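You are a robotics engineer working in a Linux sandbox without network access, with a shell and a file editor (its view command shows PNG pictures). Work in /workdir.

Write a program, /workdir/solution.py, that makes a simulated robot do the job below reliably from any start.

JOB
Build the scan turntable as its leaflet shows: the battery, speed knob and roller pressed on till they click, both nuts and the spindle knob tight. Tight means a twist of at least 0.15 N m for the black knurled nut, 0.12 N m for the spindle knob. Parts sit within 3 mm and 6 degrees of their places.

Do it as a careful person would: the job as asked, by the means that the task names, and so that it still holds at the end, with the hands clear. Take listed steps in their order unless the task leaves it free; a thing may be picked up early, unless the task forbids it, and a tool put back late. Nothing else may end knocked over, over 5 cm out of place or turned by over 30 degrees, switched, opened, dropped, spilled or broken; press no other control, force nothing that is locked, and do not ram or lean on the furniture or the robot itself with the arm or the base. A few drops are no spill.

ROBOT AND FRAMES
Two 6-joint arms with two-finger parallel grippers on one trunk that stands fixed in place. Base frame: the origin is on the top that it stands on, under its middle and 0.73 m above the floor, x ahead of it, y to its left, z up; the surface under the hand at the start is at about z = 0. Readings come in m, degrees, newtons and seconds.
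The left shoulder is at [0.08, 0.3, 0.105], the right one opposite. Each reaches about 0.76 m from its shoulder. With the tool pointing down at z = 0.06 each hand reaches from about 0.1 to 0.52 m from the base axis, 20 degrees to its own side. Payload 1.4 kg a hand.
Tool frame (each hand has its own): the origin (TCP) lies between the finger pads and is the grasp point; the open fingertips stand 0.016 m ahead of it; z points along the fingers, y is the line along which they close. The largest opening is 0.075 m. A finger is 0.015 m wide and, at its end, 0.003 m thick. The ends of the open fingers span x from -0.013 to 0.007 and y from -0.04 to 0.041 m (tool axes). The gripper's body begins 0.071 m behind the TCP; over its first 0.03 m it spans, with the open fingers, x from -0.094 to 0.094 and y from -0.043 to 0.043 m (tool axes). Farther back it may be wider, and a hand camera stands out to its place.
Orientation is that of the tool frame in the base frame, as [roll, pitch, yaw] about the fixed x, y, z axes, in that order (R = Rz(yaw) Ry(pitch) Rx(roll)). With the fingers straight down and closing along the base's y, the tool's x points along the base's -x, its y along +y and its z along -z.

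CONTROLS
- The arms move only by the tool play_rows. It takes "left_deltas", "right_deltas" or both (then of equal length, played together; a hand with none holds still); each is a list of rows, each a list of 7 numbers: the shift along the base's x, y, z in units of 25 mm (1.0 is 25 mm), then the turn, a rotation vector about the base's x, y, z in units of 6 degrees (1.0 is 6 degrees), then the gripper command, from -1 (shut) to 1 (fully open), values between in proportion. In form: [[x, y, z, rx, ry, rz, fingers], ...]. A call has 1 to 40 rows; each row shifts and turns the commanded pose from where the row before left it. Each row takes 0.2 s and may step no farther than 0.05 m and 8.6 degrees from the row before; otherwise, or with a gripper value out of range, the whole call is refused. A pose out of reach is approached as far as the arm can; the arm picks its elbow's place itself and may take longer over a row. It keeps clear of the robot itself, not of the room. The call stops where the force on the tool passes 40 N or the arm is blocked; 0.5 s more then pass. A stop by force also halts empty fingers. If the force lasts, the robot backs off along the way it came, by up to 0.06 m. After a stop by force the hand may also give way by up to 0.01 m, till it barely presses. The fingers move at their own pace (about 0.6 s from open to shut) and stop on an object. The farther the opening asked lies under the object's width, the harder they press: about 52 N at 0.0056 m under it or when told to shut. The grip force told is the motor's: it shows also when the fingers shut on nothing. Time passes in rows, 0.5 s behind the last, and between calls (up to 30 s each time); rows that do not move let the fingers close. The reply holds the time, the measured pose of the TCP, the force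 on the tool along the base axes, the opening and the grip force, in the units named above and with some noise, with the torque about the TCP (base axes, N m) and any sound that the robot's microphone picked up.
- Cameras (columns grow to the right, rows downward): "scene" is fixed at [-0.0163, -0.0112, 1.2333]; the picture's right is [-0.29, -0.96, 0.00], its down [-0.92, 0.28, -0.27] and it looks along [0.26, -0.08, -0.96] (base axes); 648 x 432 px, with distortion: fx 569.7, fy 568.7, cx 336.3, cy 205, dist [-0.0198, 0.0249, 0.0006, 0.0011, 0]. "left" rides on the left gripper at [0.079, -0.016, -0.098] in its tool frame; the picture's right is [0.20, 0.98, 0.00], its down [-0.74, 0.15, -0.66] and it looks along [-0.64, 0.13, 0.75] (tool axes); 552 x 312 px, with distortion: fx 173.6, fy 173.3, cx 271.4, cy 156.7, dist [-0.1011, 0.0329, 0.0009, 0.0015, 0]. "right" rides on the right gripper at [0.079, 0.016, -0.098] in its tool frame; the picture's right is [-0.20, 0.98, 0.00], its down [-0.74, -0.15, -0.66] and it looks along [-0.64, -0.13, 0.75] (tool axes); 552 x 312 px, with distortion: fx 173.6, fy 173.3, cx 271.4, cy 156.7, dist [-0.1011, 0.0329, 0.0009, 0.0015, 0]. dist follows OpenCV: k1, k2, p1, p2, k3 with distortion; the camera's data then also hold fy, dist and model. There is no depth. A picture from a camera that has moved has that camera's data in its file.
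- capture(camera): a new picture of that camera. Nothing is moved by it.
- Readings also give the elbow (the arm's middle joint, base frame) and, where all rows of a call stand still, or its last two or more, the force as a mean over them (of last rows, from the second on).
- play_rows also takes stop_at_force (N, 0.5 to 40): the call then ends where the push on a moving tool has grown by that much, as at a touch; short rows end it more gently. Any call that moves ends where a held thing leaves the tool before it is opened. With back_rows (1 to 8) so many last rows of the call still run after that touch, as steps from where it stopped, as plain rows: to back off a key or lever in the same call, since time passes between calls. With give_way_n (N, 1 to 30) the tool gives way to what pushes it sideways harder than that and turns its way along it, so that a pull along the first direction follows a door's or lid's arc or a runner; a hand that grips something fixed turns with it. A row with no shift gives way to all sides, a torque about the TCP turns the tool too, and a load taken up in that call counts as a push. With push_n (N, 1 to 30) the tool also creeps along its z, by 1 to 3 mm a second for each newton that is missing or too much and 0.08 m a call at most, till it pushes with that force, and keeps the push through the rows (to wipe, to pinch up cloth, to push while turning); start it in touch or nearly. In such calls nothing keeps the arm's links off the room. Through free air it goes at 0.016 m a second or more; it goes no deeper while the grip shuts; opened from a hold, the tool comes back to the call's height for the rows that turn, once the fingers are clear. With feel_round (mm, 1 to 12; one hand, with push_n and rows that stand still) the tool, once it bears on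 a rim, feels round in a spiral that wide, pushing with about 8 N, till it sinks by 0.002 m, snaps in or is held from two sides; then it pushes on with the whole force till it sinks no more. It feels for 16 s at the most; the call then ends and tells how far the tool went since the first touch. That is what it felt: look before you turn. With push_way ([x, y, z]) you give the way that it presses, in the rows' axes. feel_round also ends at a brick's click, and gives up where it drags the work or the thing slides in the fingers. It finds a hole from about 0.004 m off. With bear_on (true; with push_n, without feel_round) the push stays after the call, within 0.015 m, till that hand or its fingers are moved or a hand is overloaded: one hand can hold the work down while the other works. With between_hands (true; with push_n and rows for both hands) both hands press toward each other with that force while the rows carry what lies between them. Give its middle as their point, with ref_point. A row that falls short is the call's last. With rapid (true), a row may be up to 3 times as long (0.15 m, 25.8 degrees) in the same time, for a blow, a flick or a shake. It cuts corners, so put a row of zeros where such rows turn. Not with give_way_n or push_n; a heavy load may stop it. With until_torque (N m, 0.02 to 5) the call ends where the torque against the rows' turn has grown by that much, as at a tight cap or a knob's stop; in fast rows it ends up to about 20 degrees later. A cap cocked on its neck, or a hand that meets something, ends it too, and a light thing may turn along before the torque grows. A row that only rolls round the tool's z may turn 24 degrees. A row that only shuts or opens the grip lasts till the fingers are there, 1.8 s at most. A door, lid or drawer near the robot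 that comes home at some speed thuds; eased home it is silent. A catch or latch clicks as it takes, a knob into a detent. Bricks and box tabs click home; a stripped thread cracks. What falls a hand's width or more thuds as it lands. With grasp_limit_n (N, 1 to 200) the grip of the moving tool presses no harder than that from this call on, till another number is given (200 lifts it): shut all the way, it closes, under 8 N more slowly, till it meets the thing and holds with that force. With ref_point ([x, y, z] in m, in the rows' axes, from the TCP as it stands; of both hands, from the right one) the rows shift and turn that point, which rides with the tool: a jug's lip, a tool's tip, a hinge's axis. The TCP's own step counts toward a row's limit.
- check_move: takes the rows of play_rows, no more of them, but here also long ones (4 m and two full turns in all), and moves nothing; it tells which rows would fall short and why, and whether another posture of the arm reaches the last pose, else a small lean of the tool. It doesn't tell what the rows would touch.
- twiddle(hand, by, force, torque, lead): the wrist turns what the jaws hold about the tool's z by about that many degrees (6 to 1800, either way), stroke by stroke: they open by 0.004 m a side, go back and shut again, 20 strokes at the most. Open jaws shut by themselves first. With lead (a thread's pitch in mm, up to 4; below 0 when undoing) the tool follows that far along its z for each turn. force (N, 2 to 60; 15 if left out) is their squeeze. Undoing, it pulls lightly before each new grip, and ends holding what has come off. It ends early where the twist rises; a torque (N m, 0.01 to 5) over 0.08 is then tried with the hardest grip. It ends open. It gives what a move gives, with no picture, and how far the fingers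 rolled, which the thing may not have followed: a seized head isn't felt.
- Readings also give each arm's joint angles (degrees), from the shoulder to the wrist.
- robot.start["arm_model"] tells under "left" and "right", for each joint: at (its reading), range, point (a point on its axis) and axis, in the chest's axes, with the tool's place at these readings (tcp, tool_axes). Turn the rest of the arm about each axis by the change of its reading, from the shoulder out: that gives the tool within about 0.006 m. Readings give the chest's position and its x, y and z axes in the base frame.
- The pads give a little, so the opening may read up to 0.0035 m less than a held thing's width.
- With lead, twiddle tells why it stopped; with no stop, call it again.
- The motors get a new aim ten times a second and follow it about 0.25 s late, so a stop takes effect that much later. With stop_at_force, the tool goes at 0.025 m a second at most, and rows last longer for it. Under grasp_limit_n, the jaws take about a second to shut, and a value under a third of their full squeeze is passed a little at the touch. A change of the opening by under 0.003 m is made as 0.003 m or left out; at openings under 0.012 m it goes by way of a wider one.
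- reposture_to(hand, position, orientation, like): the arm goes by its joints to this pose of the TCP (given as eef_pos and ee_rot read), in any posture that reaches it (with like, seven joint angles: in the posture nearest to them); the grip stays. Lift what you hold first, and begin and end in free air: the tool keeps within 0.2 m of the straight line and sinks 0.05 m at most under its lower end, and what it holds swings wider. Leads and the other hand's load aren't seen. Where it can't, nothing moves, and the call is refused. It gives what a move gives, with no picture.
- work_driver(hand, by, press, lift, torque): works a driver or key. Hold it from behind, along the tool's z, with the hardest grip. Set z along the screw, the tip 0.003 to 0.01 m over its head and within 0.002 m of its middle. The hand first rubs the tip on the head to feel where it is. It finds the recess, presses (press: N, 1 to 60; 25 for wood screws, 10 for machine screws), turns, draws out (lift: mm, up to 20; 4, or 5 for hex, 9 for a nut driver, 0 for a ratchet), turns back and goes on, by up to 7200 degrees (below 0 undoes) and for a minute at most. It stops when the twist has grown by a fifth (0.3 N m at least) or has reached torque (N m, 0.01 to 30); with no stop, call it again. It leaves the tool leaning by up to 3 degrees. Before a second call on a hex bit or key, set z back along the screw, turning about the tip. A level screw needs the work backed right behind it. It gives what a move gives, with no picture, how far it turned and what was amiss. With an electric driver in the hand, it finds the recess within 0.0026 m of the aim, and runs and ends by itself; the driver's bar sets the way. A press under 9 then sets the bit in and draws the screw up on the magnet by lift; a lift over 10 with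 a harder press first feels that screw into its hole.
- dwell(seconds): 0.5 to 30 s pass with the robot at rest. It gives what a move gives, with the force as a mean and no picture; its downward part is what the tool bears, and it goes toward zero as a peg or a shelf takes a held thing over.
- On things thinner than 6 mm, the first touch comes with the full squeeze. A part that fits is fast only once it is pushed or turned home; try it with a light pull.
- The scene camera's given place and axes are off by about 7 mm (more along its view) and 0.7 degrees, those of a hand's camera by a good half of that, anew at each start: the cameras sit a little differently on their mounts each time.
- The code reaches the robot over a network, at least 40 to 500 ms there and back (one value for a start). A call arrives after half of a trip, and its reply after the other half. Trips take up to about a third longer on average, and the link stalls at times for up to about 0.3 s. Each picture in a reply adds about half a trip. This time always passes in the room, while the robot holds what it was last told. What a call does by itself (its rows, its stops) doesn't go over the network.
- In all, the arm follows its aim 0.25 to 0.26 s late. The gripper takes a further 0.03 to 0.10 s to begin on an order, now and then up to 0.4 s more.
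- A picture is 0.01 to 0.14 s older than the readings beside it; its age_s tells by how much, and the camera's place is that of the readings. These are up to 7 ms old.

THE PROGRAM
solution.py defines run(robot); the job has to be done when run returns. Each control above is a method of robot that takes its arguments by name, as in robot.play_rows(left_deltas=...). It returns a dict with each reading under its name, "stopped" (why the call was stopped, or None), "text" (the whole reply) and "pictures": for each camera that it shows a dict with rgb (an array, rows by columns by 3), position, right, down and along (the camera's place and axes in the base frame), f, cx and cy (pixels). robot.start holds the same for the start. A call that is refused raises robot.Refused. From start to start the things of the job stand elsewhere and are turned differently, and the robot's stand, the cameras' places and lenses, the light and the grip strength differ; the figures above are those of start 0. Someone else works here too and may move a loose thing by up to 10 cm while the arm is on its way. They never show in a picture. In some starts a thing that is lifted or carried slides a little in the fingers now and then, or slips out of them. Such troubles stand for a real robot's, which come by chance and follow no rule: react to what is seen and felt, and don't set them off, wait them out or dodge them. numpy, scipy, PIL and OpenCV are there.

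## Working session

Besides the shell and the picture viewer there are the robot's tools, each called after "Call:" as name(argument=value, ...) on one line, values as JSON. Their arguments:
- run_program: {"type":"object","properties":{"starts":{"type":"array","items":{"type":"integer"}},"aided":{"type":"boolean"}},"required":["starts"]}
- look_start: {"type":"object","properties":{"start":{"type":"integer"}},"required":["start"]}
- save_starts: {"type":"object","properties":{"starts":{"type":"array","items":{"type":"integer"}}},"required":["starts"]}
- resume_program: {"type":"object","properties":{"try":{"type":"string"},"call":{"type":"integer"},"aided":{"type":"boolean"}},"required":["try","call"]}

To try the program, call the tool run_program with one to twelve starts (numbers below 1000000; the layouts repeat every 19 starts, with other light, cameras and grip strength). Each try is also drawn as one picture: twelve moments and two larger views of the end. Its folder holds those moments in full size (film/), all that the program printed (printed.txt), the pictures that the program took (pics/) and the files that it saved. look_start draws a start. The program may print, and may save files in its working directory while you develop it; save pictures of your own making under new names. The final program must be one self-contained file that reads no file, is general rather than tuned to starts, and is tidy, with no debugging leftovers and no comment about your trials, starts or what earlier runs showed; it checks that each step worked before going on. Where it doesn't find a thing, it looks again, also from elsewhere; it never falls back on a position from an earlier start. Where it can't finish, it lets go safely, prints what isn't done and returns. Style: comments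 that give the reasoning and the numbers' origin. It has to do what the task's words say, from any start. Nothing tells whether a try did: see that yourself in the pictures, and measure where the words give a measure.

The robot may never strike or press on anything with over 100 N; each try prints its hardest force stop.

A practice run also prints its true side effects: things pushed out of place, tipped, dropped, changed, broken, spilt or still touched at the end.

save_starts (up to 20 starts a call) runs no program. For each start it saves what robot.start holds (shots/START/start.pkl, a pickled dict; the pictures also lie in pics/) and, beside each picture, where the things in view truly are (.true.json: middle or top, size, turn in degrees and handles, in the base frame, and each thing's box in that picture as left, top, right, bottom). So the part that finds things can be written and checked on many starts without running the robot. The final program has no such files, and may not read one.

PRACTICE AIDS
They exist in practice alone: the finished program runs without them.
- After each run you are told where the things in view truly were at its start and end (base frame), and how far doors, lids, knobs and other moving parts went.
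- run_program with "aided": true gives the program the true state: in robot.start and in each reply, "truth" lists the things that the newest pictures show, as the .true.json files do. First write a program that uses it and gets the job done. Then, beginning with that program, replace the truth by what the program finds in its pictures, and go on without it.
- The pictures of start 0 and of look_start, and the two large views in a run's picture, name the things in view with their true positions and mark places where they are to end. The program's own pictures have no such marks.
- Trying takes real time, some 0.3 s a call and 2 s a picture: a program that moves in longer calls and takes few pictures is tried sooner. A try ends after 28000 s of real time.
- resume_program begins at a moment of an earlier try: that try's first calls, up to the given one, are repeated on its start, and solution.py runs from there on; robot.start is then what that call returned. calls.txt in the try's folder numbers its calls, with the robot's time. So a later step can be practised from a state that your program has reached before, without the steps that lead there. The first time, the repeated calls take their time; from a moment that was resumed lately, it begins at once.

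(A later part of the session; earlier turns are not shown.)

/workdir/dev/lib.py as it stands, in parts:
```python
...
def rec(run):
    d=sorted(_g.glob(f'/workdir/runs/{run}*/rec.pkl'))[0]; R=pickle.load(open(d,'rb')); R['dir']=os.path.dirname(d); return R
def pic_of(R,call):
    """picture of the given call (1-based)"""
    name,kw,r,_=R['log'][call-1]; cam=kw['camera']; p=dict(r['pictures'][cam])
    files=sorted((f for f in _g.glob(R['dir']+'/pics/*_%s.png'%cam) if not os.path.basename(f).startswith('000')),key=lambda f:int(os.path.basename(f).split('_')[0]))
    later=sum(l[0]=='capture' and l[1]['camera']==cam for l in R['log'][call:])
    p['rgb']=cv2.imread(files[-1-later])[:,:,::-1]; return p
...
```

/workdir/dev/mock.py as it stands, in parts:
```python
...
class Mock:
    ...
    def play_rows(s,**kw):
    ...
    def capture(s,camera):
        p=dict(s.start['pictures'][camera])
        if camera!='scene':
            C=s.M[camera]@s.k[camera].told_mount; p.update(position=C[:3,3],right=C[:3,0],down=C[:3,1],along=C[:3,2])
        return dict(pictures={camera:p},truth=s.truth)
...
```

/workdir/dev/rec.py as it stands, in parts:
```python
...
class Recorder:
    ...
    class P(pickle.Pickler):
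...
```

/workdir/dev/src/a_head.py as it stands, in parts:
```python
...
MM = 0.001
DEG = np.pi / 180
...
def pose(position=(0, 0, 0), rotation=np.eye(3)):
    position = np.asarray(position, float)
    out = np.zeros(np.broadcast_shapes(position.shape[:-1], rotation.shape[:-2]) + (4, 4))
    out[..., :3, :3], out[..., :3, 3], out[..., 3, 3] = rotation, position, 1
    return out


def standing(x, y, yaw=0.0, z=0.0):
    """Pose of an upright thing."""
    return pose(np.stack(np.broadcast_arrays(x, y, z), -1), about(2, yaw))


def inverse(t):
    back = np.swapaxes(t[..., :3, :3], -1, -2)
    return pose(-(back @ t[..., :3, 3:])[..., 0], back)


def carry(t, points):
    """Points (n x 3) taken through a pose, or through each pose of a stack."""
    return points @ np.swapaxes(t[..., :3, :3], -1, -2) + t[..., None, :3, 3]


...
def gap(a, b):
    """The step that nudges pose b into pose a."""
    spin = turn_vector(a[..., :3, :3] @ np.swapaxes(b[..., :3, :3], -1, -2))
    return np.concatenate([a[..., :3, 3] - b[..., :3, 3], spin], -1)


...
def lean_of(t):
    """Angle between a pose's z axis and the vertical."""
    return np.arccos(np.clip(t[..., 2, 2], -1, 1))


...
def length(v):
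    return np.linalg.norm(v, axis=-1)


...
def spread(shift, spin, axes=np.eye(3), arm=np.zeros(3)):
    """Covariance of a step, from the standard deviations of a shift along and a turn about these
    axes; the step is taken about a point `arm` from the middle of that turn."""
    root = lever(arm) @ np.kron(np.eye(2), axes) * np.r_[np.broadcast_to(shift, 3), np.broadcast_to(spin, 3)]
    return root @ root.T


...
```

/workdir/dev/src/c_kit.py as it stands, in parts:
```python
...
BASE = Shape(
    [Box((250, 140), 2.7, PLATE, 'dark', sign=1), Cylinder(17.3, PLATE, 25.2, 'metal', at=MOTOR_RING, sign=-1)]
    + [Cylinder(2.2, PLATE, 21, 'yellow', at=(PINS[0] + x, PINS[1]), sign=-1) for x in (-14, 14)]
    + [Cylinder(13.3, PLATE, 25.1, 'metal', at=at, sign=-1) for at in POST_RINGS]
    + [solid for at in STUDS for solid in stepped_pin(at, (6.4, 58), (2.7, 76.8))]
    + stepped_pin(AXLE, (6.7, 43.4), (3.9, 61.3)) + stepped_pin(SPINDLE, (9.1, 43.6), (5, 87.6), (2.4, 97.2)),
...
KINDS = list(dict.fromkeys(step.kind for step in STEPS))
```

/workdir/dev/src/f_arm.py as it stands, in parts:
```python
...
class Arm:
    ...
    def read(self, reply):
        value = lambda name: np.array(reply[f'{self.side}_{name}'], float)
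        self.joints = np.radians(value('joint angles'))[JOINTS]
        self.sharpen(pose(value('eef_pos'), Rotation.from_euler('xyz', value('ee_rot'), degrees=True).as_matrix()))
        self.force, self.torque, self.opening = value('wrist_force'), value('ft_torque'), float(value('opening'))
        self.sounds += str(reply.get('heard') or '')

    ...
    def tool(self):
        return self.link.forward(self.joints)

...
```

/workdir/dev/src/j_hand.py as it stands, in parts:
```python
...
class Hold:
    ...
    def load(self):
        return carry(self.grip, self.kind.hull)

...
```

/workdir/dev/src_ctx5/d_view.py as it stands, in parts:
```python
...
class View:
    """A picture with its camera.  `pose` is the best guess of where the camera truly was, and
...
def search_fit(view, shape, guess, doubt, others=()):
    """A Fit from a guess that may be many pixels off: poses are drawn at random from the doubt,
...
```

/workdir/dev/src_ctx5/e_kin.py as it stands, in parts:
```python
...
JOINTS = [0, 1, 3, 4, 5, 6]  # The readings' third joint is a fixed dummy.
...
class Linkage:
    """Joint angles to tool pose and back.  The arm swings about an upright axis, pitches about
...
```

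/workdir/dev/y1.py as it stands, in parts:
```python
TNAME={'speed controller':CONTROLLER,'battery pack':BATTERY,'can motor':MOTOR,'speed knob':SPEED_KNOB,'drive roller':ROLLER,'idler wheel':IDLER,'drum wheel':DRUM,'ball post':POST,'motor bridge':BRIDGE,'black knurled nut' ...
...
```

View /workdir/v/a.png

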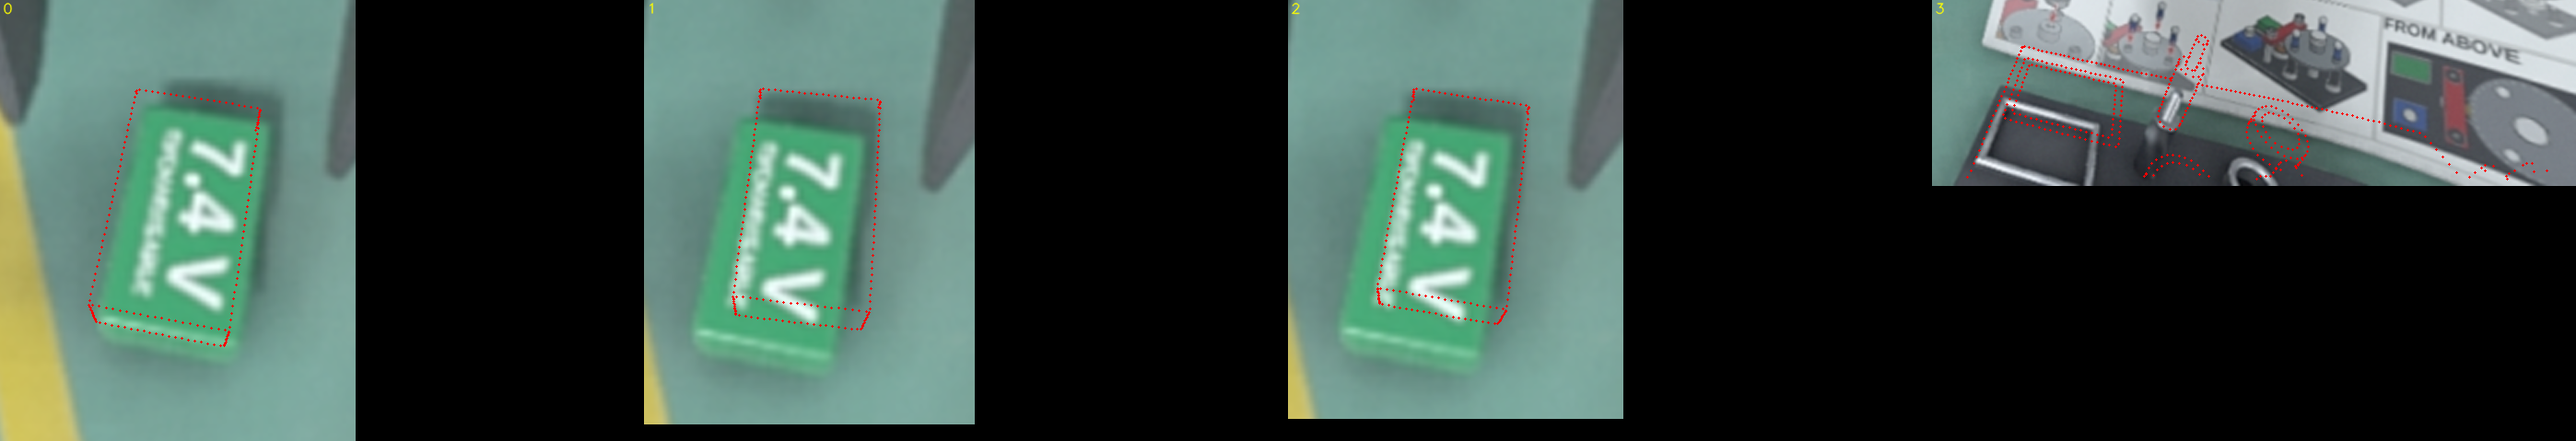

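```bash
cd /workdir/dev; python - <<'E'
from lib import *
R=rec('027_start8')
for c in (74,75,76,77):
    L=R['log'][c-1]; r=L[2]
    print(c,L[0],len(L[1].get('left_deltas',[])),r.get('time_s'),r.get('left_eef_pos'),r.get('left_ee_rot'),r.get('left_joint angles'),r.get('left_wrist_force'),r.get('stopped'))
    if L[0]=='capture': print('   ',{k:v for k,v in r['pictures']['left'].items() if k in('position','age_s','along')},[ (t['name'],t['centre'],t['yaw']) for t in r['truth'] if 'base' in t['name'] or 'batt' in t['name']])
n=[n for n in R['notes'] if n['call']==76 and n['tag']=='base'][0]; print(n['cam'],n['tool'],n['part'])
print(R['log'][74][2]['text'][:600])
E
```

```text
74 capture 0 None None None None None None
    {'position': array([0.28, 0.35, 0.09]), 'along': array([ 0.13, -0.89, -0.44]), 'age_s': 0.049} [('turntable base', [0.44, -0.065, 0.048], -90.0), ('battery pack', [0.296, 0.239, 0.023], 3.0)]
75 play_rows 20 178.6 [0.4746, 0.0397, 0.1381] [178.6, 21.2, 178.1] [33.7, 51.4, 0.0, 26.5, 84.6, 102.2, 30.2] [-1.5, 1.3, -1.7] None
76 capture 0 None None None None None None
    {'position': array([0.37, 0.02, 0.2 ]), 'along': array([ 0.88,  0.12, -0.46]), 'age_s': 0.038} [('turntable base', [0.44, -0.065, 0.048], -90.0), ('battery pack', [0.478, 0.022, 0.151], 89.0)]
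77 play_rows 2 179.9 [0.4715, 0.0404, 0.1316] [178.0, 19.8, 177.6] [33.8, 51.6, 0.0, 27.6, 84.8, 101.9, 30.1] [-3.9, 2.9, -1.5] None
[[-0.18  0.37  0.91  0.36]
 [ 0.98  0.17  0.12  0.02]
 [-0.11  0.91 -0.39  0.19]
 [ 0.    0.    0.    1.  ]] [[-0.9   0.    0.44  0.47]
 [-0.01  1.   -0.03  0.03]
 [-0.44 -0.03 -0.9   0.14]
 [ 0.    0.    0.    1.  ]] ['battery', array([[ 0.  , -1.  , -0.06,  0.48],
       [ 1.  , -0.  ,  0.04,  0.03],
       [-0.04, -0.06,  1.  ,  0.12],
       [ 0.  ,  0.  ,  0.  ,  1.  ]])]
time_s: 178.6
left_eef_pos: [0.4746, 0.0397, 0.1381]
left_ee_rot: [178.6, 21.2, 178.1]
left_wrist_force: [-1.5, 1.3, -1.7]
left_ft_torque: [0.01, 0.07, -0.04]
left_opening: 0.051
left_grip_force: 58.7
left_joint angles: [33.7, 51.4, 0.0, 26.5, 84.6, 102.2, 30.2]
left_elbow: [0.248, 0.1742, 0.2701]
right_eef_pos: [0.1519, -0.5568, 0.3002]
right_ee_rot: [-179.7, 35.1, 110.1]
right_wrist_force: [-0.1, -0.3, 1.8]
right_ft_torque: [0.0, -0.02, -0.02]
right_opening: 0.0751
right_grip_force: 0.0
right_joint angles: [-70.2, -10.2, 0.0, 75.3, 79.8, 90.1, -0.3]
right_elbow: [0.051, -0.2749, 0.3652]
left
```

```bash
cd /workdir/dev; python - <<'E'
from lib import *
R=rec('027_start8')
print([t for t in R['log'][75][2]['truth'] if 'batt' in t['name']])
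v=View(pic_of(R,76)); n=[n for n in R['notes'] if n['call']==76 and n['tag']=='base'][0]; v.pose=n['cam']
np.set_printoptions(precision=4); print(n['part'][1],n['tool'],v.told)
B=standing(.4407,-.0645,-89.8*DEG)
best=max((search_fit(v,BASE,B,spread(5*MM,4*DEG,arm=B[:3,3]-v.eye)) for i in range(6)),key=lambda f:f.match)
cam=B@inverse(best.pose)@v.pose; g=gap(cam,v.pose); print(best.match,best.count,g[:3]*1e3,np.degrees(g[3:]))
print(np.degrees(R['start']['arm_model']['left']['range'])/57.2958)
for c in (73,75,77,78,79,80): 
    r=R['log'][c-1][2]; print(c,R['log'][c-1][0],r.get('time_s'),r.get('left_eef_pos'),r.get('left_joint angles'))
print(np.array(R['log'][74][1]['left_deltas']).round(2)[-8:])
E
grep -n "^7[4-7]" ../runs/027_start8/calls.txt | cut -c1-200
```

```text
[{'name': 'battery pack', 'centre': [0.478, 0.022, 0.151], 'size': [0.052, 0.03, 0.02], 'yaw': 89.0, 'tilt': 8, 'foot_top_z': [0.138, 0.165]}]
[[ 0.0005 -0.9985 -0.0553  0.4759]
 [ 0.9993 -0.0015  0.0376  0.0262]
 [-0.0376 -0.0553  0.9978  0.1177]
 [ 0.      0.      0.      1.    ]] [[-0.8965  0.0005  0.4431  0.4721]
 [-0.0125  0.9996 -0.0265  0.0268]
 [-0.443  -0.0293 -0.8961  0.1427]
 [ 0.      0.      0.      1.    ]] [[-0.164   0.4495  0.8781  0.3651]
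 [ 0.9849  0.1241  0.1204  0.0246]
 [-0.0549  0.8846 -0.4631  0.2036]
 [ 0.      0.      0.      1.    ]]
0.9060410366376656 287 [ 2.5075  0.5725 14.4245] [-2.9164 -4.0436 -0.2355]
[[-147.9999  172.9999]
 [ -88.      118.    ]
 [   0.        0.    ]
 [   2.      174.9999]
 [ -88.       88.    ]
 [   2.      177.9999]
 [-118.      118.    ]]
73 play_rows 173.7 [0.2957, 0.2426, 0.0336] [6.9, -0.1, 0.0, 125.3, 56.1, 65.8, -79.5]
75 play_rows 178.6 [0.4746, 0.0397, 0.1381] [33.7, 51.4, 0.0, 26.5, 84.6, 102.2, 30.2]
77 play_rows 179.9 [0.4715, 0.0404, 0.1316] [33.8, 51.6, 0.0, 27.6, 84.8, 101.9, 30.1]
78 play_rows 183.8 [0.2895, 0.2423, 0.0384] [19.7, 0.9, 0.0, 123.1, 60.3, 112.3, 80.9]
79 capture None None None
80 play_rows 185.1 [0.2975, 0.2408, 0.0253] [18.6, 2.2, 0.0, 124.9, 55.4, 111.2, 80.2]
[[ 0.39 -0.66  0.04  0.03 -0.24  0.92 -1.  ]
 [ 0.36 -0.69  0.01 -0.02 -0.27  0.92 -1.  ]
 [ 0.32 -0.71 -0.02 -0.08 -0.3   0.92 -1.  ]
 [ 0.29 -0.72 -0.04 -0.13 -0.32  0.92 -1.  ]
 [ 0.25 -0.74 -0.07 -0.18 -0.34  0.92 -1.  ]
 [ 0.11 -0.37 -0.04 -0.11 -0.18  0.46 -1.  ]
 [ 0.05 -0.18 -0.02 -0.06 -0.09  0.23 -1.  ]
 [ 0.05 -0.18 -0.02 -0.06 -0.09  0.23 -1.  ]]
74:74 173.8 s capture
75:75 178.6 s play_rows
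76:76 178.6 s capture
77:77 179.9 s play_rows
```

```bash
cd /workdir/dev; cat > t66.py <<'E'
from lib import *
np.set_printoptions(precision=1)
rows=[]
for d in sorted(_g.glob('/workdir/runs/02[1-7]*/rec.pkl')) if '_g' in globals() else []: pass
import glob
for d in sorted(glob.glob('/workdir/runs/02[1-7]*/rec.pkl')):
    R=pickle.load(open(d,'rb')); run=d.split('/')[-2]
    for n in R['notes']:
        if n['tag']=='base' and 'tool' in n:
            L=R['log'][n['call']-1]; side=L[1].get('camera')
            if not side: continue
            k=n['call']-2
            while R['log'][k][0]!='play_rows': k-=1
            q=np.array(R['log'][k][2][side+'_joint angles'])
            out=180-(q[1]+q[3]+q[4])
            rows.append((out,run,n['call'],side,q,n['match'],n['pose'][2,3]*1e3,np.degrees(lean_of(n['pose']))))
rows.sort(key=lambda r:-r[0]); print(len(rows))
for r in rows[:14]+rows[-3:]: print('%.0f %s %d %s %s m%.2f z%.1f lean %.1f'%r)
print(); rows.sort(key=lambda r:r[4][3])
for r in rows[:10]: print('%.0f %s %d %s %s m%.2f z%.1f lean %.1f'%r)
print(); rows.sort(key=lambda r:-r[4][4])
for r in rows[:8]: print('%.0f %s %d %s %s m%.2f z%.1f lean %.1f'%r)
print(); rows.sort(key=lambda r:r[5])
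for r in rows[:8]: print('%.0f %s %d %s %s m%.2f z%.1f lean %.1f'%r)
a=Linkage(R['start']['arm_model']['left'],np.array(R['start']['chest position'])); print(a.points*1e3,a.tool[:3,3]*1e3,np.degrees(a.zero))
E
python t66.py
```

```text
514
39 027_start0 75 left [ 43.9  49.1   0.   34.2  57.8  63.4 -40.7] m0.77 z0.9 lean 0.2
38 027_start5 122 right [ 43.9  13.6   0.   97.1  31.3  92.7 -23.7] m0.72 z0.5 lean 0.3
37 023_start7 593 left [ 47.7  14.6   0.   98.   30.6  84.4 -11.1] m0.78 z-0.8 lean 0.3
36 023_start7 588 left [ 47.6  15.4   0.   95.2  33.   83.7 -11.3] m0.77 z-0.4 lean 0.3
36 023_start7 586 left [ 47.6  15.4   0.   86.5  42.1  83.7 -11.3] m0.78 z0.3 lean 0.1
35 023_start7 261 left [ 48.1  48.2   0.   30.5  66.6  85.1 -11. ] m0.88 z-0.2 lean 0.1
34 027_start5 258 left [50.3 36.2  0.  65.  44.5 92.6  5.8] m0.79 z0.6 lean 0.4
34 024_start7 501 left [49.3 47.5  0.  34.5 64.1 92.8  1.8] m0.82 z-0.5 lean 0.3
33 023_start7 245 left [ 48.4  48.7   0.   31.2  66.8  85.  -10.9] m0.83 z-0.6 lean 0.1
32 023_start7 280 left [ 47.8  51.5   0.   34.6  61.8  85.  -11.2] m0.86 z-0.3 lean 0.1
32 027_start5 248 left [50.2 43.7  0.  39.2 65.1 92.5  6. ] m0.74 z-0.3 lean 0.4
31 027_start5 250 left [50.3 42.1  0.  46.2 60.5 92.6  6. ] m0.75 z1.2 lean 0.4
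31 023_start7 263 left [ 48.3  52.3   0.   26.9  69.9  85.1 -10.9] m0.82 z0.2 lean 0.0
31 024_start7 503 left [49.4 55.   0.  22.3 72.  93.1  2.4] m0.83 z-0.2 lean 0.3
-4 024_start12 265 right [16.9 27.2  0.  82.2 74.1 77.5 91.8] m0.81 z0.2 lean 0.2
-4 027_start0 232 right [-15.8  23.4   0.   89.3  71.6  80.2  75.2] m0.82 z0.6 lean 0.2
-5 027_start0 239 right [-15.5  23.9   0.   86.2  74.5  79.9  74.9] m0.82 z1.1 lean 0.1

20 023_start12 279 left [ 37.8  53.9   0.   19.8  85.8  75.  -33.3] m0.56 z-6.2 lean 1.1
31 024_start7 503 left [49.4 55.   0.  22.3 72.  93.1  2.4] m0.83 z-0.2 lean 0.3
30 023_start7 247 left [ 48.2  54.4   0.   24.2  71.8  84.9 -10.9] m0.82 z-0.6 lean 0.3
18 027_start8 76 left [ 33.7  51.4   0.   26.5  84.6 102.2  30.2] m0.27 z-2.4 lean 0.5
31 023_start7 263 left [ 48.3  52.3   0.   26.9  69.9  85.1 -10.9] m0.82 z0.2 lean 0.0
14 024_start12 290 left [ 36.7  55.8   0.   29.6  81.   68.6 -48.6] m0.76 z1.5 lean 0.2
25 024_start7 478 left [46.5 48.   0.  29.9 76.7 91.6  0.5] m0.78 z0.4 lean 0.3
35 023_start7 261 left [ 48.1  48.2   0.   30.5  66.6  85.1 -11. ] m0.88 z-0.2 lean 0.1
19 027_start5 52 right [ 49.   46.6   0.   30.5  84.   81.9 -38.2] m0.86 z-0.4 lean 0.5
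18 024_start7 940 left [48.5 48.2  0.  30.5 83.8 94.6 10.2] m0.75 z0.1 lean 0.1

13 024_start12 211 left [ 40.2  46.2   0.   33.7  87.2  82.7 -17.7] m0.82 z1.0 lean 0.2
12 023_start2 127 left [ 44.7  41.1   0.   40.7  86.   85.9 -14.5] m0.85 z-0.2 lean 0.2
15 023_start7 313 right [30.5 45.2  0.  34.3 85.9 92.  -2. ] m0.85 z-0.5 lean 0.2
1 027_start0 102 right [ 19.7  24.5   0.   69.   85.9  83.8 -68.6] m0.83 z-0.2 lean 0.4
20 023_start12 279 left [ 37.8  53.9   0.   19.8  85.8  75.  -33.3] m0.56 z-6.2 lean 1.1
-0 027_start12 779 right [ 32.9  33.7   0.   61.   85.8  71.  -80.1] m0.82 z-0.2 lean 0.3
-1 027_start12 806 right [ 32.8  33.8   0.   61.   85.8  70.8 -80.5] m0.81 z0.1 lean 0.3
14 023_start12 188 left [ 40.6  44.9   0.   35.7  85.7  82.7 -17.4] m0.80 z0.3 lean 0.1

24 023_start12 281 left [ 37.4  37.5   0.   58.5  60.3  74.6 -33.7] m0.25 z0.5 lean 0.1
18 027_start8 76 left [ 33.7  51.4   0.   26.5  84.6 102.2  30.2] m0.27 z-2.4 lean 0.5
20 023_start12 279 left [ 37.8  53.9   0.   19.8  85.8  75.  -33.3] m0.56 z-6.2 lean 1.1
1 027_start0 884 right [ 20.9  22.9   0.   79.7  76.3 110.3 -96.9] m0.60 z0.7 lean 0.2
6 027_start5 228 right [ 23.3  27.2   0.   84.8  62.5  69.7 101.8] m0.64 z0.3 lean 0.2
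7 027_start5 236 right [ 22.5  26.    0.   87.7  58.9  68.4 101.5] m0.65 z0.9 lean 0.3
0 027_start12 922 right [ 17.9  19.4   0.   82.1  78.   78.1 110.3] m0.66 z0.7 lean 0.1
12 027_start5 54 right [ 49.2  41.9   0.   61.8  64.7  81.7 -37.8] m0.67 z0.6 lean 0.5
[[ 59.8 300.   63.9]
 [ 79.8 300.  104.8]
 [192.3 300.  343.7]
 [443.9 300.  362.2]
 [443.9 300.  288.2]
 [443.9 300.  288.2]] [399.9 300.  121.9] [ 0.  25.2 74.3 80.4 90.   0. ]
```

```bash
cd /workdir/dev; cat > t67.py <<'E'
from lib import *
import glob
np.set_printoptions(precision=1)
rows=[]
for d in sorted(glob.glob('/workdir/runs/02[3-7]*/rec.pkl')):
    R=pickle.load(open(d,'rb')); run=d.split('/')[-2]; M={}
    if 'arm_model' not in R['start'] or not R['start'].get('pictures'): continue
    tool=lambda r,s:pose(r[s+'_eef_pos'],Rotation.from_euler('xyz',r[s+'_ee_rot'],degrees=True).as_matrix())
    cam=lambda p:pose(p['position'],np.array([p[k] for k in('right','down','along')]).T)
    try: M={s:inverse(tool(R['start'],s))@cam(R['start']['pictures'][s]) for s in('left','right')}
    except KeyError: continue
    B={n['call']:n for n in R['notes'] if n['tag']=='base'}
    for c,L in enumerate(R['log']):
        if L[0]=='capture' and L[1]['camera']!='scene' and c:
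            s=L[1]['camera']; P=R['log'][c-1]
            if P[0]=='play_rows': a=tool(P[2],s)
            elif P[0]=='capture' and P[1]['camera']==s: a=cam(P[2]['pictures'][s])@inverse(M[s])
            else: continue
            g=gap(cam(L[2]['pictures'][s])@inverse(M[s]),a); n=B.get(c+1)
            rows.append((length(g[:3])*1e3,np.degrees(length(g[3:])),run,c+1,P[0],P[2].get(s+'_joint angles'),n and (round(n['match'],2),round(n['pose'][2,3]*1e3,1),round(np.degrees(lean_of(n['pose'])),1))))
D=np.array([r[:2] for r in rows]); print(len(D),np.percentile(D,[50,75,90,95,98,99],axis=0).T.round(2).tolist())
rows.sort(key=lambda r:-r[0])
for r in [r for r in rows if r[6]][:22]: print('%.1f %.2f'%r[:2],*r[2:])
E
python t67.py
```

```text
1300 [[0.97, 1.3, 1.7, 1.98, 2.31, 2.47], [0.11, 0.15, 0.19, 0.23, 0.28, 0.33]]
2.7 0.33 023_start12 190 play_rows [40.3, 39.3, 0.0, 60.0, 67.3, 82.7, -17.2] (np.float64(0.72), np.float64(0.7), np.float64(0.0))
2.7 0.27 023_start7 74 play_rows [37.5, 40.2, 0.0, 42.3, 84.4, 83.9, -37.9] (np.float64(0.88), np.float64(-0.4), np.float64(0.1))
2.6 0.28 027_start8 76 play_rows [33.7, 51.4, 0.0, 26.5, 84.6, 102.2, 30.2] (np.float64(0.27), np.float64(-2.4), np.float64(0.5))
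2.6 0.13 023_start2 565 play_rows [43.6, 17.5, 0.0, 97.5, 64.2, 102.1, -94.7] (np.float64(0.78), np.float64(0.2), np.float64(0.4))
2.4 0.17 023_start2 52 play_rows [45.2, 36.9, 0.0, 70.4, 63.5, 80.6, -43.0] (np.float64(0.9), np.float64(1.2), np.float64(0.3))
2.3 0.40 023_start12 279 play_rows [37.8, 53.9, 0.0, 19.8, 85.8, 75.0, -33.3] (np.float64(0.56), np.float64(-6.2), np.float64(1.1))
2.3 0.26 023_start2 563 play_rows [43.4, 16.4, 0.0, 82.7, 80.6, 102.1, -94.5] (np.float64(0.77), np.float64(0.1), np.float64(0.2))
2.3 0.28 023_start2 158 play_rows [33.9, 27.2, 0.0, 80.2, 58.6, 80.4, -42.2] (np.float64(0.73), np.float64(0.2), np.float64(0.4))
2.3 0.67 023_start12 281 play_rows [37.4, 37.5, 0.0, 58.5, 60.3, 74.6, -33.7] (np.float64(0.25), np.float64(0.5), np.float64(0.1))
2.3 0.11 023_start2 572 play_rows [44.0, 15.8, 0.0, 96.9, 67.2, 102.4, -94.2] (np.float64(0.78), np.float64(0.5), np.float64(0.4))
2.1 0.15 023_start2 527 play_rows [5.9, 18.2, 0.0, 95.3, 65.9, 80.9, 93.4] (np.float64(0.8), np.float64(1.3), np.float64(0.0))
2.0 0.21 023_start7 261 play_rows [48.1, 48.2, 0.0, 30.5, 66.6, 85.1, -11.0] (np.float64(0.88), np.float64(-0.2), np.float64(0.1))
2.0 0.15 023_start2 459 play_rows [48.4, 49.2, 0.0, 32.0, 73.1, 85.1, -9.8] (np.float64(0.79), np.float64(2.3), np.float64(0.1))
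2.0 0.10 024_start2 332 play_rows [43.5, 15.3, 0.0, 99.1, 64.2, 101.6, -95.4] (np.float64(0.78), np.float64(0.0), np.float64(0.3))
1.9 0.15 023_start2 514 play_rows [7.0, 18.6, 0.0, 95.2, 65.0, 82.0, 95.0] (np.float64(0.81), np.float64(0.5), np.float64(0.1))
1.9 0.21 027_start0 446 play_rows [22.9, 12.7, 0.0, 97.8, 71.4, 83.3, -91.8] (np.float64(0.75), np.float64(-0.6), np.float64(0.4))
1.9 0.16 024_start2 406 play_rows [36.4, 25.4, 0.0, 79.6, 75.7, 74.0, -97.5] (np.float64(0.75), np.float64(-0.7), np.float64(0.2))
1.8 0.14 027_start5 455 play_rows [44.4, 29.4, 0.0, 72.6, 67.9, 78.9, -52.9] (np.float64(0.72), np.float64(-0.9), np.float64(0.5))
1.8 0.27 023_start2 540 play_rows [25.7, 35.7, 0.0, 51.8, 80.1, 90.9, -6.3] (np.float64(0.8), np.float64(1.0), np.float64(0.3))
1.8 0.14 024_start2 424 play_rows [36.6, 25.3, 0.0, 80.3, 75.4, 74.0, -97.2] (np.float64(0.76), np.float64(-0.5), np.float64(0.2))
1.8 0.18 024_start2 252 play_rows [16.3, 18.5, 0.0, 76.9, 79.9, 74.6, -77.3] (np.float64(0.81), np.float64(-0.5), np.float64(0.2))
1.8 0.07 024_start7 804 play_rows [42.1, 26.9, 0.0, 77.6, 73.7, 79.1, -90.1] (np.float64(0.8), np.float64(-0.9), np.float64(0.4))
```

```bash
cd /workdir/dev; cat > t68.py <<'E'
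from lib import *
np.set_printoptions(precision=2)
R=rec('027_start8')
tool=lambda r,s:pose(r[s+'_eef_pos'],Rotation.from_euler('xyz',r[s+'_ee_rot'],degrees=True).as_matrix())
cam=lambda p:pose(p['position'],np.array([p[k] for k in('right','down','along')]).T)
M={s:inverse(tool(R['start'],s))@cam(R['start']['pictures'][s]) for s in('left','right')}
print('parked right arm:',np.array([L[2]['right_eef_pos'] for L in R['log'][44:76] if L[0]=='play_rows']).std(0)*1e3)
for c,L in enumerate(R['log'][:95]):
    if L[0]=='capture' and L[1]['camera']=='left':
        P=R['log'][c-1]; s='left'
        a=tool(P[2],s) if P[0]=='play_rows' else cam(P[2]['pictures'][s])@inverse(M[s])
        g=gap(cam(L[2]['pictures'][s])@inverse(M[s]),a); print(c+1,P[0][:4],a[:3,:3].T@g[:3]*1e3,np.degrees(g[3:]),L[2]['pictures'][s]['age_s'])
print(R['log'][75][2]['text']); print(R['log'][75][2].keys())
E
python t68.py; sed -n 70,80p ../runs/027_start8/calls.txt; ls ../runs/027_start8/pics | head -40 | tr '\n' ' '
```

```text
parked right arm: [0.24 0.1  0.05]
5 play [-0.97  0.24 -0.1 ] [-0.08 -0.16 -0.04] 0.041
7 play [0.16 0.26 0.03] [-0.05  0.06 -0.03] 0.028
9 play [-0.96  0.35 -0.21] [ 0.03 -0.02  0.05] 0.054
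11 play [-1.36 -1.34  1.03] [ 0.17  0.11 -0.  ] 0.03
12 capt [ 0.05 -0.05  0.08] [ 0.01  0.01 -0.01] 0.04
14 play [-0.95  1.04 -0.36] [-0.05  0.05  0.01] 0.049
16 play [ 0.08  0.18 -0.2 ] [-0.07  0.05 -0.05] 0.045
18 play [-0.78  0.06 -0.02] [-0.03 -0.23  0.03] 0.051
20 play [-0.52 -0.16 -0.28] [-0.01 -0.09  0.05] 0.04
44 play [-0.31  0.61 -0.2 ] [-0.    0.03  0.06] 0.026
46 play [0.22 0.35 0.07] [0.01 0.11 0.  ] 0.032
49 play [-0.04  0.08 -0.22] [ 0.05 -0.01 -0.03] 0.027
51 play [-0.92 -0.61 -0.24] [ 0.11 -0.13  0.05] 0.037
53 play [-0.78 -0.69  0.16] [ 0.06 -0.1   0.05] 0.024
63 play [-0.47 -0.76  0.05] [ 0.11 -0.11 -0.01] 0.04
68 play [-0.9  -0.77 -0.09] [ 0.16 -0.09  0.05] 0.054
71 play [-0.86 -0.79 -0.01] [ 0.13 -0.04  0.06] 0.043
74 play [-0.86 -0.84 -0.26] [ 0.12 -0.1   0.04] 0.049
76 play [-1.89 -0.07 -1.85] [-0.17 -0.2   0.07] 0.038
79 play [-0.5   0.91 -0.  ] [-0.11 -0.02 -0.04] 0.053
93 play [ 0.67 -0.04  0.18] [ 0.12 -0.07  0.01] 0.023
taken
dict_keys(['stopped', 'text', 'taken', 'truth', 'pictures'])
70 170.7 s play_rows
71 170.7 s capture
72 172.3 s play_rows
73 173.7 s play_rows
74 173.8 s capture
75 178.6 s play_rows
76 178.6 s capture
77 179.9 s play_rows
78 183.8 s play_rows
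79 183.8 s capture
80 185.1 s play_rows
000_left.json 000_left.png 000_right.json 000_right.png 000_scene.json 000_scene.png 004_scene.json 004_scene.png 007_left.json 007_left.png 010_left.json 010_left.png 012_left.json 012_left.png 015_left.json 015_left.png 016_left.json 016_left.png 019_left.json 019_left.png 021_left.json 021_left.png 024_left.json 024_left.png 026_left.json 026_left.png 030_right.json 030_right.png 033_right.json 033_right.png 035_right.json 035_right.png 038_right.json 038_right.png 039_right.json 039_right.png 042_right.json 042_right.png 044_right.json 044_right.png 
```

```bash
cd /workdir; cat > solution.py <<'E'
import numpy as np
def run(robot):
    def show(r,tag):
        b=[t for t in r.get('truth',[]) if 'batt' in t['name']]
        p=r['pictures'].get('left') if r.get('pictures') else None
        print(tag,r.get('time_s'),r.get('left_eef_pos'),r.get('left_joint angles'),p and np.round(p['position'],4),p and p['age_s'],b and (b[0]['centre'],b[0]['tilt']))
    show(robot.start,'start')
    for i in range(2): show(robot.capture(camera='left'),'cap')
    for i in range(3):
        show(robot.dwell(seconds=0.5),'dwell'); show(robot.capture(camera='left'),'cap')
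    for dz in (-.2,-.2,.2,.2,.2):
        show(robot.play_rows(left_deltas=[[0,0,dz,0,0,0,-1]]),'row'); show(robot.capture(camera='left'),'cap')
E
```

```text
(no output)
```

Call:
resume_program(try="027_start8", call=75, aided=true)

```text
start 8: the program ran to its end; ended at 187 s after 18 calls; force stops 0; side effects: tt pack is still touched; picture: runs/028_start8/film.png
truly, at the start (base frame, m): turntable base middle [0.44, -0.065, 0.048], turned -90.0 degrees; speed controller middle [0.329, 0.174, 0.016], turned 8.0 degrees; can motor middle [0.303, 0.304, 0.02], turned 13.0 degrees; idler wheel middle [0.481, 0.264, 0.006], turned -87.0 degrees; drum wheel middle [0.415, 0.116, 0.011], turned 40.0 degrees; ball post middle [0.269, -0.454, 0.026], turned -42.0 degrees; ball post middle [0.147, -0.25, 0.026], turned -76.0 degrees; ball post middle [0.308, -0.042, 0.026], turned -175.0 degrees; motor bridge middle [0.128, -0.11, 0.005], turned -177.0 degrees; scan platter middle [0.443, -0.274, 0.011], turned -88.0 degrees; marker peg middle [0.256, -0.056, 0.022], turned -170.0 degrees; marker peg middle [0.231, -0.206, 0.022], turned -110.0 degrees; marker peg middle [0.308, -0.191, 0.022], turned 95.0 degrees; battery pack middle [0.296, 0.238, 0.01], turned 3.0 degrees; speed knob middle [0.251, 0.117, 0.008], turned 179.0 degrees; drive roller middle [0.245, -0.016, 0.007], turned -75.0 degrees
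truly, at the end (base frame, m): turntable base middle [0.44, -0.065, 0.048], turned -90.0 degrees; speed controller middle [0.406, 0.022, 0.03], turned -90.0 degrees; idler wheel middle [0.481, 0.264, 0.006], turned -87.0 degrees; drum wheel middle [0.415, 0.116, 0.011], turned 40.0 degrees; ball post middle [0.147, -0.25, 0.026], turned -76.0 degrees; ball post middle [0.308, -0.042, 0.026], turned -175.0 degrees; motor bridge middle [0.128, -0.11, 0.005], turned -177.0 degrees; scan platter middle [0.443, -0.274, 0.011], turned -88.0 degrees; marker peg middle [0.256, -0.056, 0.022], turned -170.0 degrees; marker peg middle [0.231, -0.206, 0.022], turned -110.0 degrees; marker peg middle [0.308, -0.191, 0.022], turned 95.0 degrees; battery pack middle [0.471, 0.026, 0.139], turned 89.0 degrees; speed knob middle [0.251, 0.117, 0.008], turned 179.0 degrees; drive roller middle [0.245, -0.016, 0.007], turned -75.0 degrees; black knurled nut middle [0.235, -0.14, 0.008], turned 155.0 degrees; black knurled nut middle [0.153, 0.013, 0.008], turned -124.0 degrees
start 178.6 [0.4747, 0.0396, 0.1382] [33.7, 51.4, 0.0, 26.5, 84.6, 102.2, 30.2] None None ([0.478, 0.022, 0.151], 8)
cap None None None [0.3652 0.0244 0.2034] 0.038 ([0.478, 0.022, 0.151], 8)
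cap None None None [0.3659 0.0243 0.2052] 0.024 ([0.477, 0.022, 0.151], 7)
dwell 179.9 [0.4754, 0.0393, 0.1402] [33.7, 51.4, 0.0, 26.1, 84.6, 102.2, 30.2] None None ([0.468, 0.029, 0.129], 3)
cap None None None [0.3652 0.0244 0.2039] 0.034 ([0.468, 0.029, 0.129], 3)
dwell 181.0 [0.4754, 0.0393, 0.1401] [33.7, 51.4, 0.0, 26.1, 84.6, 102.2, 30.2] None None ([0.467, 0.029, 0.129], 3)
cap None None None [0.3652 0.0244 0.2038] 0.043 ([0.467, 0.029, 0.129], 3)
dwell 182.2 [0.4753, 0.0393, 0.14] [33.7, 51.4, 0.0, 26.2, 84.6, 102.2, 30.2] None None ([0.467, 0.029, 0.129], 3)
cap None None None [0.3651 0.0243 0.2038] 0.052 ([0.467, 0.029, 0.129], 3)
row 183.1 [0.4774, 0.038, 0.1321] [33.7, 49.1, 0.0, 32.5, 80.1, 102.2, 30.2] None None ([0.465, 0.03, 0.112], 2)
cap None None None [0.3664 0.0237 0.1934] 0.039 ([0.465, 0.03, 0.112], 2)
row 184.0 [0.4764, 0.0379, 0.1282] [33.8, 47.7, 0.0, 36.0, 78.0, 102.2, 30.2] None None ([0.47, 0.026, 0.117], 4)
cap None None None [0.3656 0.0239 0.1902] 0.035 ([0.47, 0.026, 0.117], 4)
row 184.9 [0.4783, 0.037, 0.1376] [33.7, 49.1, 0.0, 31.3, 80.5, 102.2, 30.2] None None ([0.473, 0.025, 0.129], 5)
cap None None None [0.3671 0.0229 0.2   ] 0.022 ([0.473, 0.025, 0.129], 5)
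row 185.8 [0.4768, 0.0382, 0.1387] [33.7, 50.7, 0.0, 27.8, 83.2, 102.2, 30.2] None None ([0.471, 0.026, 0.132], 5)
cap None None None [0.3665 0.0235 0.202 ] 0.042 ([0.471, 0.026, 0.132], 5)
row 186.7 [0.4736, 0.0403, 0.1377] [33.7, 53.5, 0.0, 22.6, 87.3, 102.2, 30.2] None None ([0.471, 0.026, 0.139], 5)
cap None None None [0.3644 0.025  0.2018] 0.053 ([0.471, 0.026, 0.139], 5)
```

```bash
cd /workdir; cat > solution.py <<'E'
import numpy as np
def run(robot):
    z=lambda r:[t['centre'][2] for t in r.get('truth',[]) if 'batt' in t['name']][0]
    def trace(n):
        o=[]
        for i in range(n):
            r=robot.capture(camera='left'); o.append('%.0f/%.0f'%(z(r)*1e3,r['pictures']['left']['position'][2]*1e3))
        r=robot.dwell(seconds=0.5); print(' '.join(o),'| dwell',r['time_s'],z(r),r['left_eef_pos'][2],r['left_joint angles'][3])
    trace(12)
    for rows in ([[0,0,-.2,0,0,0,-1]],[[0,0,.2,0,0,0,-1]],[[-.4,.3,-.2,0,0,0,-1]]*3,[[0,0,-.3,0,0,0,-1]],[[0,0,.3,0,0,0,-1]],[[-.8,.6,0,0,0,0,-1]]*3,[[.8,-.6,0,0,0,0,-1]]*3):
        r=robot.play_rows(left_deltas=rows); print('row',r['time_s'],z(r),r['left_eef_pos'][2],r['left_joint angles'][3],end=': '); trace(7)
E
```

```text
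(no output)
```

Call:
resume_program(try="027_start8", call=75, aided=true)

```text
start 8: the program ran to its end; ended at 201 s after 76 calls; force stops 0; side effects: tt pack is still touched; picture: runs/029_start8/film.png
truly, at the start (base frame, m): turntable base middle [0.44, -0.065, 0.048], turned -90.0 degrees; speed controller middle [0.329, 0.174, 0.016], turned 8.0 degrees; can motor middle [0.303, 0.304, 0.02], turned 13.0 degrees; idler wheel middle [0.481, 0.264, 0.006], turned -87.0 degrees; drum wheel middle [0.415, 0.116, 0.011], turned 40.0 degrees; ball post middle [0.269, -0.454, 0.026], turned -42.0 degrees; ball post middle [0.147, -0.25, 0.026], turned -76.0 degrees; ball post middle [0.308, -0.042, 0.026], turned -175.0 degrees; motor bridge middle [0.128, -0.11, 0.005], turned -177.0 degrees; scan platter middle [0.443, -0.274, 0.011], turned -88.0 degrees; marker peg middle [0.256, -0.056, 0.022], turned -170.0 degrees; marker peg middle [0.231, -0.206, 0.022], turned -110.0 degrees; marker peg middle [0.308, -0.191, 0.022], turned 95.0 degrees; battery pack middle [0.296, 0.238, 0.01], turned 3.0 degrees; speed knob middle [0.251, 0.117, 0.008], turned 179.0 degrees; drive roller middle [0.245, -0.016, 0.007], turned -75.0 degrees
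truly, at the end (base frame, m): turntable base middle [0.44, -0.065, 0.048], turned -90.0 degrees; speed controller middle [0.406, 0.022, 0.03], turned -90.0 degrees; idler wheel middle [0.481, 0.264, 0.006], turned -87.0 degrees; drum wheel middle [0.415, 0.116, 0.011], turned 40.0 degrees; ball post middle [0.147, -0.25, 0.026], turned -76.0 degrees; ball post middle [0.308, -0.042, 0.026], turned -175.0 degrees; motor bridge middle [0.128, -0.11, 0.005], turned -177.0 degrees; scan platter middle [0.443, -0.274, 0.011], turned -88.0 degrees; marker peg middle [0.256, -0.056, 0.022], turned -170.0 degrees; marker peg middle [0.231, -0.206, 0.022], turned -110.0 degrees; marker peg middle [0.308, -0.191, 0.022], turned 95.0 degrees; battery pack middle [0.442, 0.046, 0.12], turned 89.0 degrees; speed knob middle [0.251, 0.117, 0.008], turned 179.0 degrees; drive roller middle [0.245, -0.016, 0.007], turned -75.0 degrees; black knurled nut middle [0.235, -0.14, 0.008], turned 155.0 degrees; black knurled nut middle [0.153, 0.013, 0.008], turned -124.0 degrees
151/203 151/205 147/205 143/205 140/205 137/205 133/205 130/204 129/204 129/204 129/204 129/204 | dwell 180.9 0.129 0.1401 26.1
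row 181.7 0.112 0.1332 32.4: 112/194 113/192 115/192 119/193 119/194 119/194 119/194 | dwell 183.6 0.12 0.1304 32.9
row 184.4 0.134 0.1412 27.5: 132/204 131/203 131/203 131/203 131/203 131/203 131/203 | dwell 186.2 0.131 0.1411 27.4
row 187.4 0.083 0.1236 62.1: 83/186 83/187 83/189 84/188 85/187 88/187 91/188 | dwell 189.2 0.122 0.1284 63.0
row 190.0 0.119 0.1256 63.3: 119/187 119/187 119/187 119/187 119/187 119/187 119/187 | dwell 191.9 0.119 0.1255 63.3
row 192.7 0.118 0.125 62.4: 118/187 118/187 118/187 118/187 118/187 118/187 118/187 | dwell 194.6 0.118 0.1254 62.3
row 195.8 0.117 0.1231 87.2: 117/186 117/186 117/186 117/186 117/186 117/186 117/186 | dwell 197.8 0.117 0.1229 87.3
row 199.1 0.12 0.1272 61.9: 120/189 120/189 120/189 120/189 120/189 120/189 120/189 | dwell 201.0 0.12 0.1272 61.9
```

```bash
cd /workdir/dev; cat > t69.py <<'E'
"""true minus reckoned place of the held part at each reply"""
from lib import *
import io,glob
np.set_printoptions(precision=1)
exec(open('y1.py').read().split('def summary')[0]); KIND={k.name:k for k in KINDS}
def job_of(R):
    class U(pickle.Unpickler):
        def persistent_load(s,k): return None if k=='REC' else globals()[k]
    return U(open(sorted(glob.glob(R['dir']+'/ck_*.pkl'))[0],'rb')).load()
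def errors(run):
    R=rec(run); J=job_of(R); A={a.side:a for a in J.arms}; N={}
    for n in R['notes']: N.setdefault(n['call'],[]).append(n)
    grip=None; out=[]; prev={}
    for c,L in enumerate(R['log'],1):
        for n in N.get(c,[]):
            if n['tag']=='move': side=n['arm']; k=KIND[n['kind']]; grip=None; first=True
            if n['tag']=='held' and first:
                tr=[t for t in L[2].get('truth',[]) if TNAME.get(t['name']) is k]
                if tr:
                    t=min(tr,key=lambda t:length(np.array(t['centre'])-n['tool'][:3,3])); grip=carry(inverse(n['tool']),np.array([t['centre']])); first=False
        if L[0]!='play_rows' or not isinstance(L[2],dict): continue
        r=L[2]
        if grip is not None and side+'_deltas' in L[1]:
            a=A[side]; a.read(r)
            if L[1][side+'_deltas'][-1][6]>-.99: grip=None
            else:
                p=carry(a.tool,grip)[0]; tr=[t for t in r.get('truth',[]) if TNAME.get(t['name']) is k]
                if tr:
                    t=min(tr,key=lambda t:length(np.array(t['centre'])-p)); e=(t['centre']-p)*1e3
                    if length(e)<60: out.append((c,side,k.name,prev[side],np.degrees(a.joints),e,len(L[1][side+'_deltas']),np.degrees(a.motors.inverse(a.tool))))
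        for s in A: prev[s]=np.array(r[s+'_joint angles'])[JOINTS]
    return out,A
if __name__=='__main__':
  for run in sys.argv[1:]:
    O,A=errors(run); print(run,len(O),{s:(a.link.stand[:3,3]*1e3,np.degrees(a.motors.zero-a.link.zero)) for s,a in A.items()})
    for lo,hi in((0,30),(30,35),(35,40),(40,50),(50,70),(70,150)):
      for s in A:
        E=np.array([o[5] for o in O if lo<=min(o[3][2],o[4][2])<hi and o[1]==s])
        if len(E): print('  ',s[0],lo,len(E),'z mean %.1f sd %.1f min %.1f max %.1f'%(E[:,2].mean(),E[:,2].std(),E[:,2].min(),E[:,2].max()),end=';')
      print()
    for o in O:
        if abs(o[5][2])>6.5: print('    ',o[0],o[1][0],o[2][-5:],'e %.0f>%.0f true %.0f'%(o[3][2],o[4][2],o[7][2]),o[5],o[6])
E
python t69.py 027_start0 027_start5 027_start8 027_start12 024_start7 | grep -v '^$' | cut -c1-260
```

```text
027_start0 165 {'left': (array([ 14.2,   0.5, -10.1]), array([ 0.3,  0.4, -1.2,  4.7,  1.4,  1.3])), 'right': (array([-6.1,  0.8, -3.8]), array([ 0.2, -0. , -0.7, -0.9,  0.7, -1.2]))}
   l 30 2 z mean -1.5 sd 0.6 min -2.2 max -0.9;
   l 35 5 z mean -1.6 sd 0.6 min -2.7 max -1.0;
   l 40 4 z mean 3.1 sd 4.1 min -1.1 max 8.8;
   r 50 13 z mean 1.7 sd 1.3 min -0.2 max 4.0;
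   r 70 141 z mean 1.4 sd 1.3 min -0.7 max 4.8;
     84 l ttery e 43>44 true 34 [ 8.7 -0.6  8.8] 7
027_start5 121 {'left': (array([11. ,  3.6, -4.9]), array([-0.2,  0.2,  0.6,  1.7, -1. , -1.3])), 'right': (array([11.4, -1.8, -4.2]), array([ 0.2,  0.3,  0.2,  2.8, -0. , -2.3]))}
   l 30 3 z mean 0.8 sd 0.2 min 0.5 max 1.1;   r 30 2 z mean 1.2 sd 0.4 min 0.8 max 1.6;
   l 35 3 z mean 0.8 sd 0.9 min 0.1 max 2.1;   r 35 2 z mean -0.2 sd 0.3 min -0.5 max 0.0;
   l 40 4 z mean 0.8 sd 0.7 min -0.1 max 1.8;   r 40 2 z mean 1.4 sd 0.0 min 1.3 max 1.4;
   l 50 25 z mean 1.6 sd 1.1 min 0.5 max 5.0;   r 50 21 z mean 1.4 sd 1.2 min -0.6 max 3.5;
   l 70 7 z mean 3.1 sd 1.5 min 1.6 max 5.8;   r 70 52 z mean 2.4 sd 1.2 min -0.4 max 5.1;
027_start8 16 {'left': (array([-26.9,   2.2,   2.9]), array([-0.3,  0.5, -0.3, -6.2,  0.1,  1.2])), 'right': (array([ 6. , -2.1, -1.7]), array([ 0. , -0.2,  0.1,  1.4, -1. , -4. ]))}
   l 0 3 z mean 8.6 sd 10.3 min 0.3 max 23.1;
   l 40 2 z mean 1.3 sd 0.0 min 1.2 max 1.3;
   l 50 7 z mean 1.2 sd 0.3 min 0.9 max 1.8;
   l 70 4 z mean 0.4 sd 0.2 min -0.0 max 0.6;
     75 l ttery e 125>27 true 45 [ 2.6 -5.3 23.1] 20
027_start12 182 {'left': (array([-15.2,   1.8,   0.1]), array([ 0.6,  0.1, -0.2, -3.2,  1.8,  1.4])), 'right': (array([-11.4,   0.5,   0.8]), array([ 0.3,  0.5, -0.2, -2.8,  1.1, -1.7]))}
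   l 35 4 z mean 2.2 sd 0.6 min 1.4 max 2.9;
   l 40 8 z mean 1.4 sd 0.8 min 0.4 max 3.1;   r 40 3 z mean 0.5 sd 0.4 min 0.3 max 1.0;
   l 50 34 z mean 1.1 sd 1.0 min -0.3 max 3.6;   r 50 25 z mean 1.1 sd 0.9 min -0.9 max 2.6;
   l 70 46 z mean 1.4 sd 0.6 min -0.1 max 3.5;   r 70 62 z mean 1.5 sd 0.8 min -1.1 max 2.8;
024_start7 432 {'left': (array([ 3. ,  4.9, -3. ]), array([-0.2,  0. ,  0.3,  0.5, -1.2,  1.8])), 'right': (array([ 0.5, -7.4, -4.8]), array([-0.2, -0.3,  0. ,  0.2, -1.9,  1.5]))}
   l 0 6 z mean 0.9 sd 0.6 min -0.6 max 1.3;
   l 30 1 z mean 1.4 sd 0.0 min 1.4 max 1.4;
   l 35 3 z mean 1.5 sd 0.4 min 0.9 max 1.9;
   l 40 3 z mean 0.4 sd 1.2 min -0.8 max 2.1;   r 40 2 z mean 2.0 sd 0.5 min 1.5 max 2.5;
   l 50 25 z mean 0.7 sd 0.7 min -0.5 max 1.9;   r 50 46 z mean -0.3 sd 2.8 min -5.5 max 3.8;
   l 70 50 z mean 2.5 sd 3.0 min 0.3 max 12.5;   r 70 296 z mean 0.7 sd 2.7 min -5.7 max 3.3;
     1033 l nut e 88>90 true 91 [ 0.9 -0.1 12. ] 3
     1034 l nut e 90>90 true 91 [ 1.1 -0.1 12.2] 1
     1035 l nut e 90>90 true 91 [ 1.1  0.  12.5] 1
     1036 l nut e 90>90 true 91 [-0.3 -1.3 11.6] 2
```

```bash
cd /workdir; cat > solution.py <<'E'
import numpy as np
def run(robot):
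    z=lambda r:[t['centre'][2] for t in r.get('truth',[]) if 'batt' in t['name']][0]*1e3
    def trace(r):
        o=['%.0f'%(z(r)-r['left_eef_pos'][2]*1e3)]; e=r['left_joint angles'][3]
        for i in range(3):
            r=robot.dwell(seconds=0.5); o.append('%.0f'%(z(r)-r['left_eef_pos'][2]*1e3))
        print('e%.0f'%e,' '.join(o),end=' | ')
    trace(robot.dwell(seconds=2)); print()
    w=np.array([-1.2,.9,-.6])
    for n in (3,8,20):
        for sgn in (1,-1): trace(robot.play_rows(left_deltas=[[*(sgn*w/n),0,0,0,-1]]*n))
        print(n)
    for sgn in (1,-1):
        for k in range(4): trace(robot.play_rows(left_deltas=[[*(sgn*w/8),0,0,0,-1]]*2))
        print()
    for sgn in (1,-1): trace(robot.play_rows(left_deltas=[[*(sgn*w/3),0,0,0,-1]]*3+[[0,0,0,0,0,0,-1]]*5))
E
```

```text
(no output)
```

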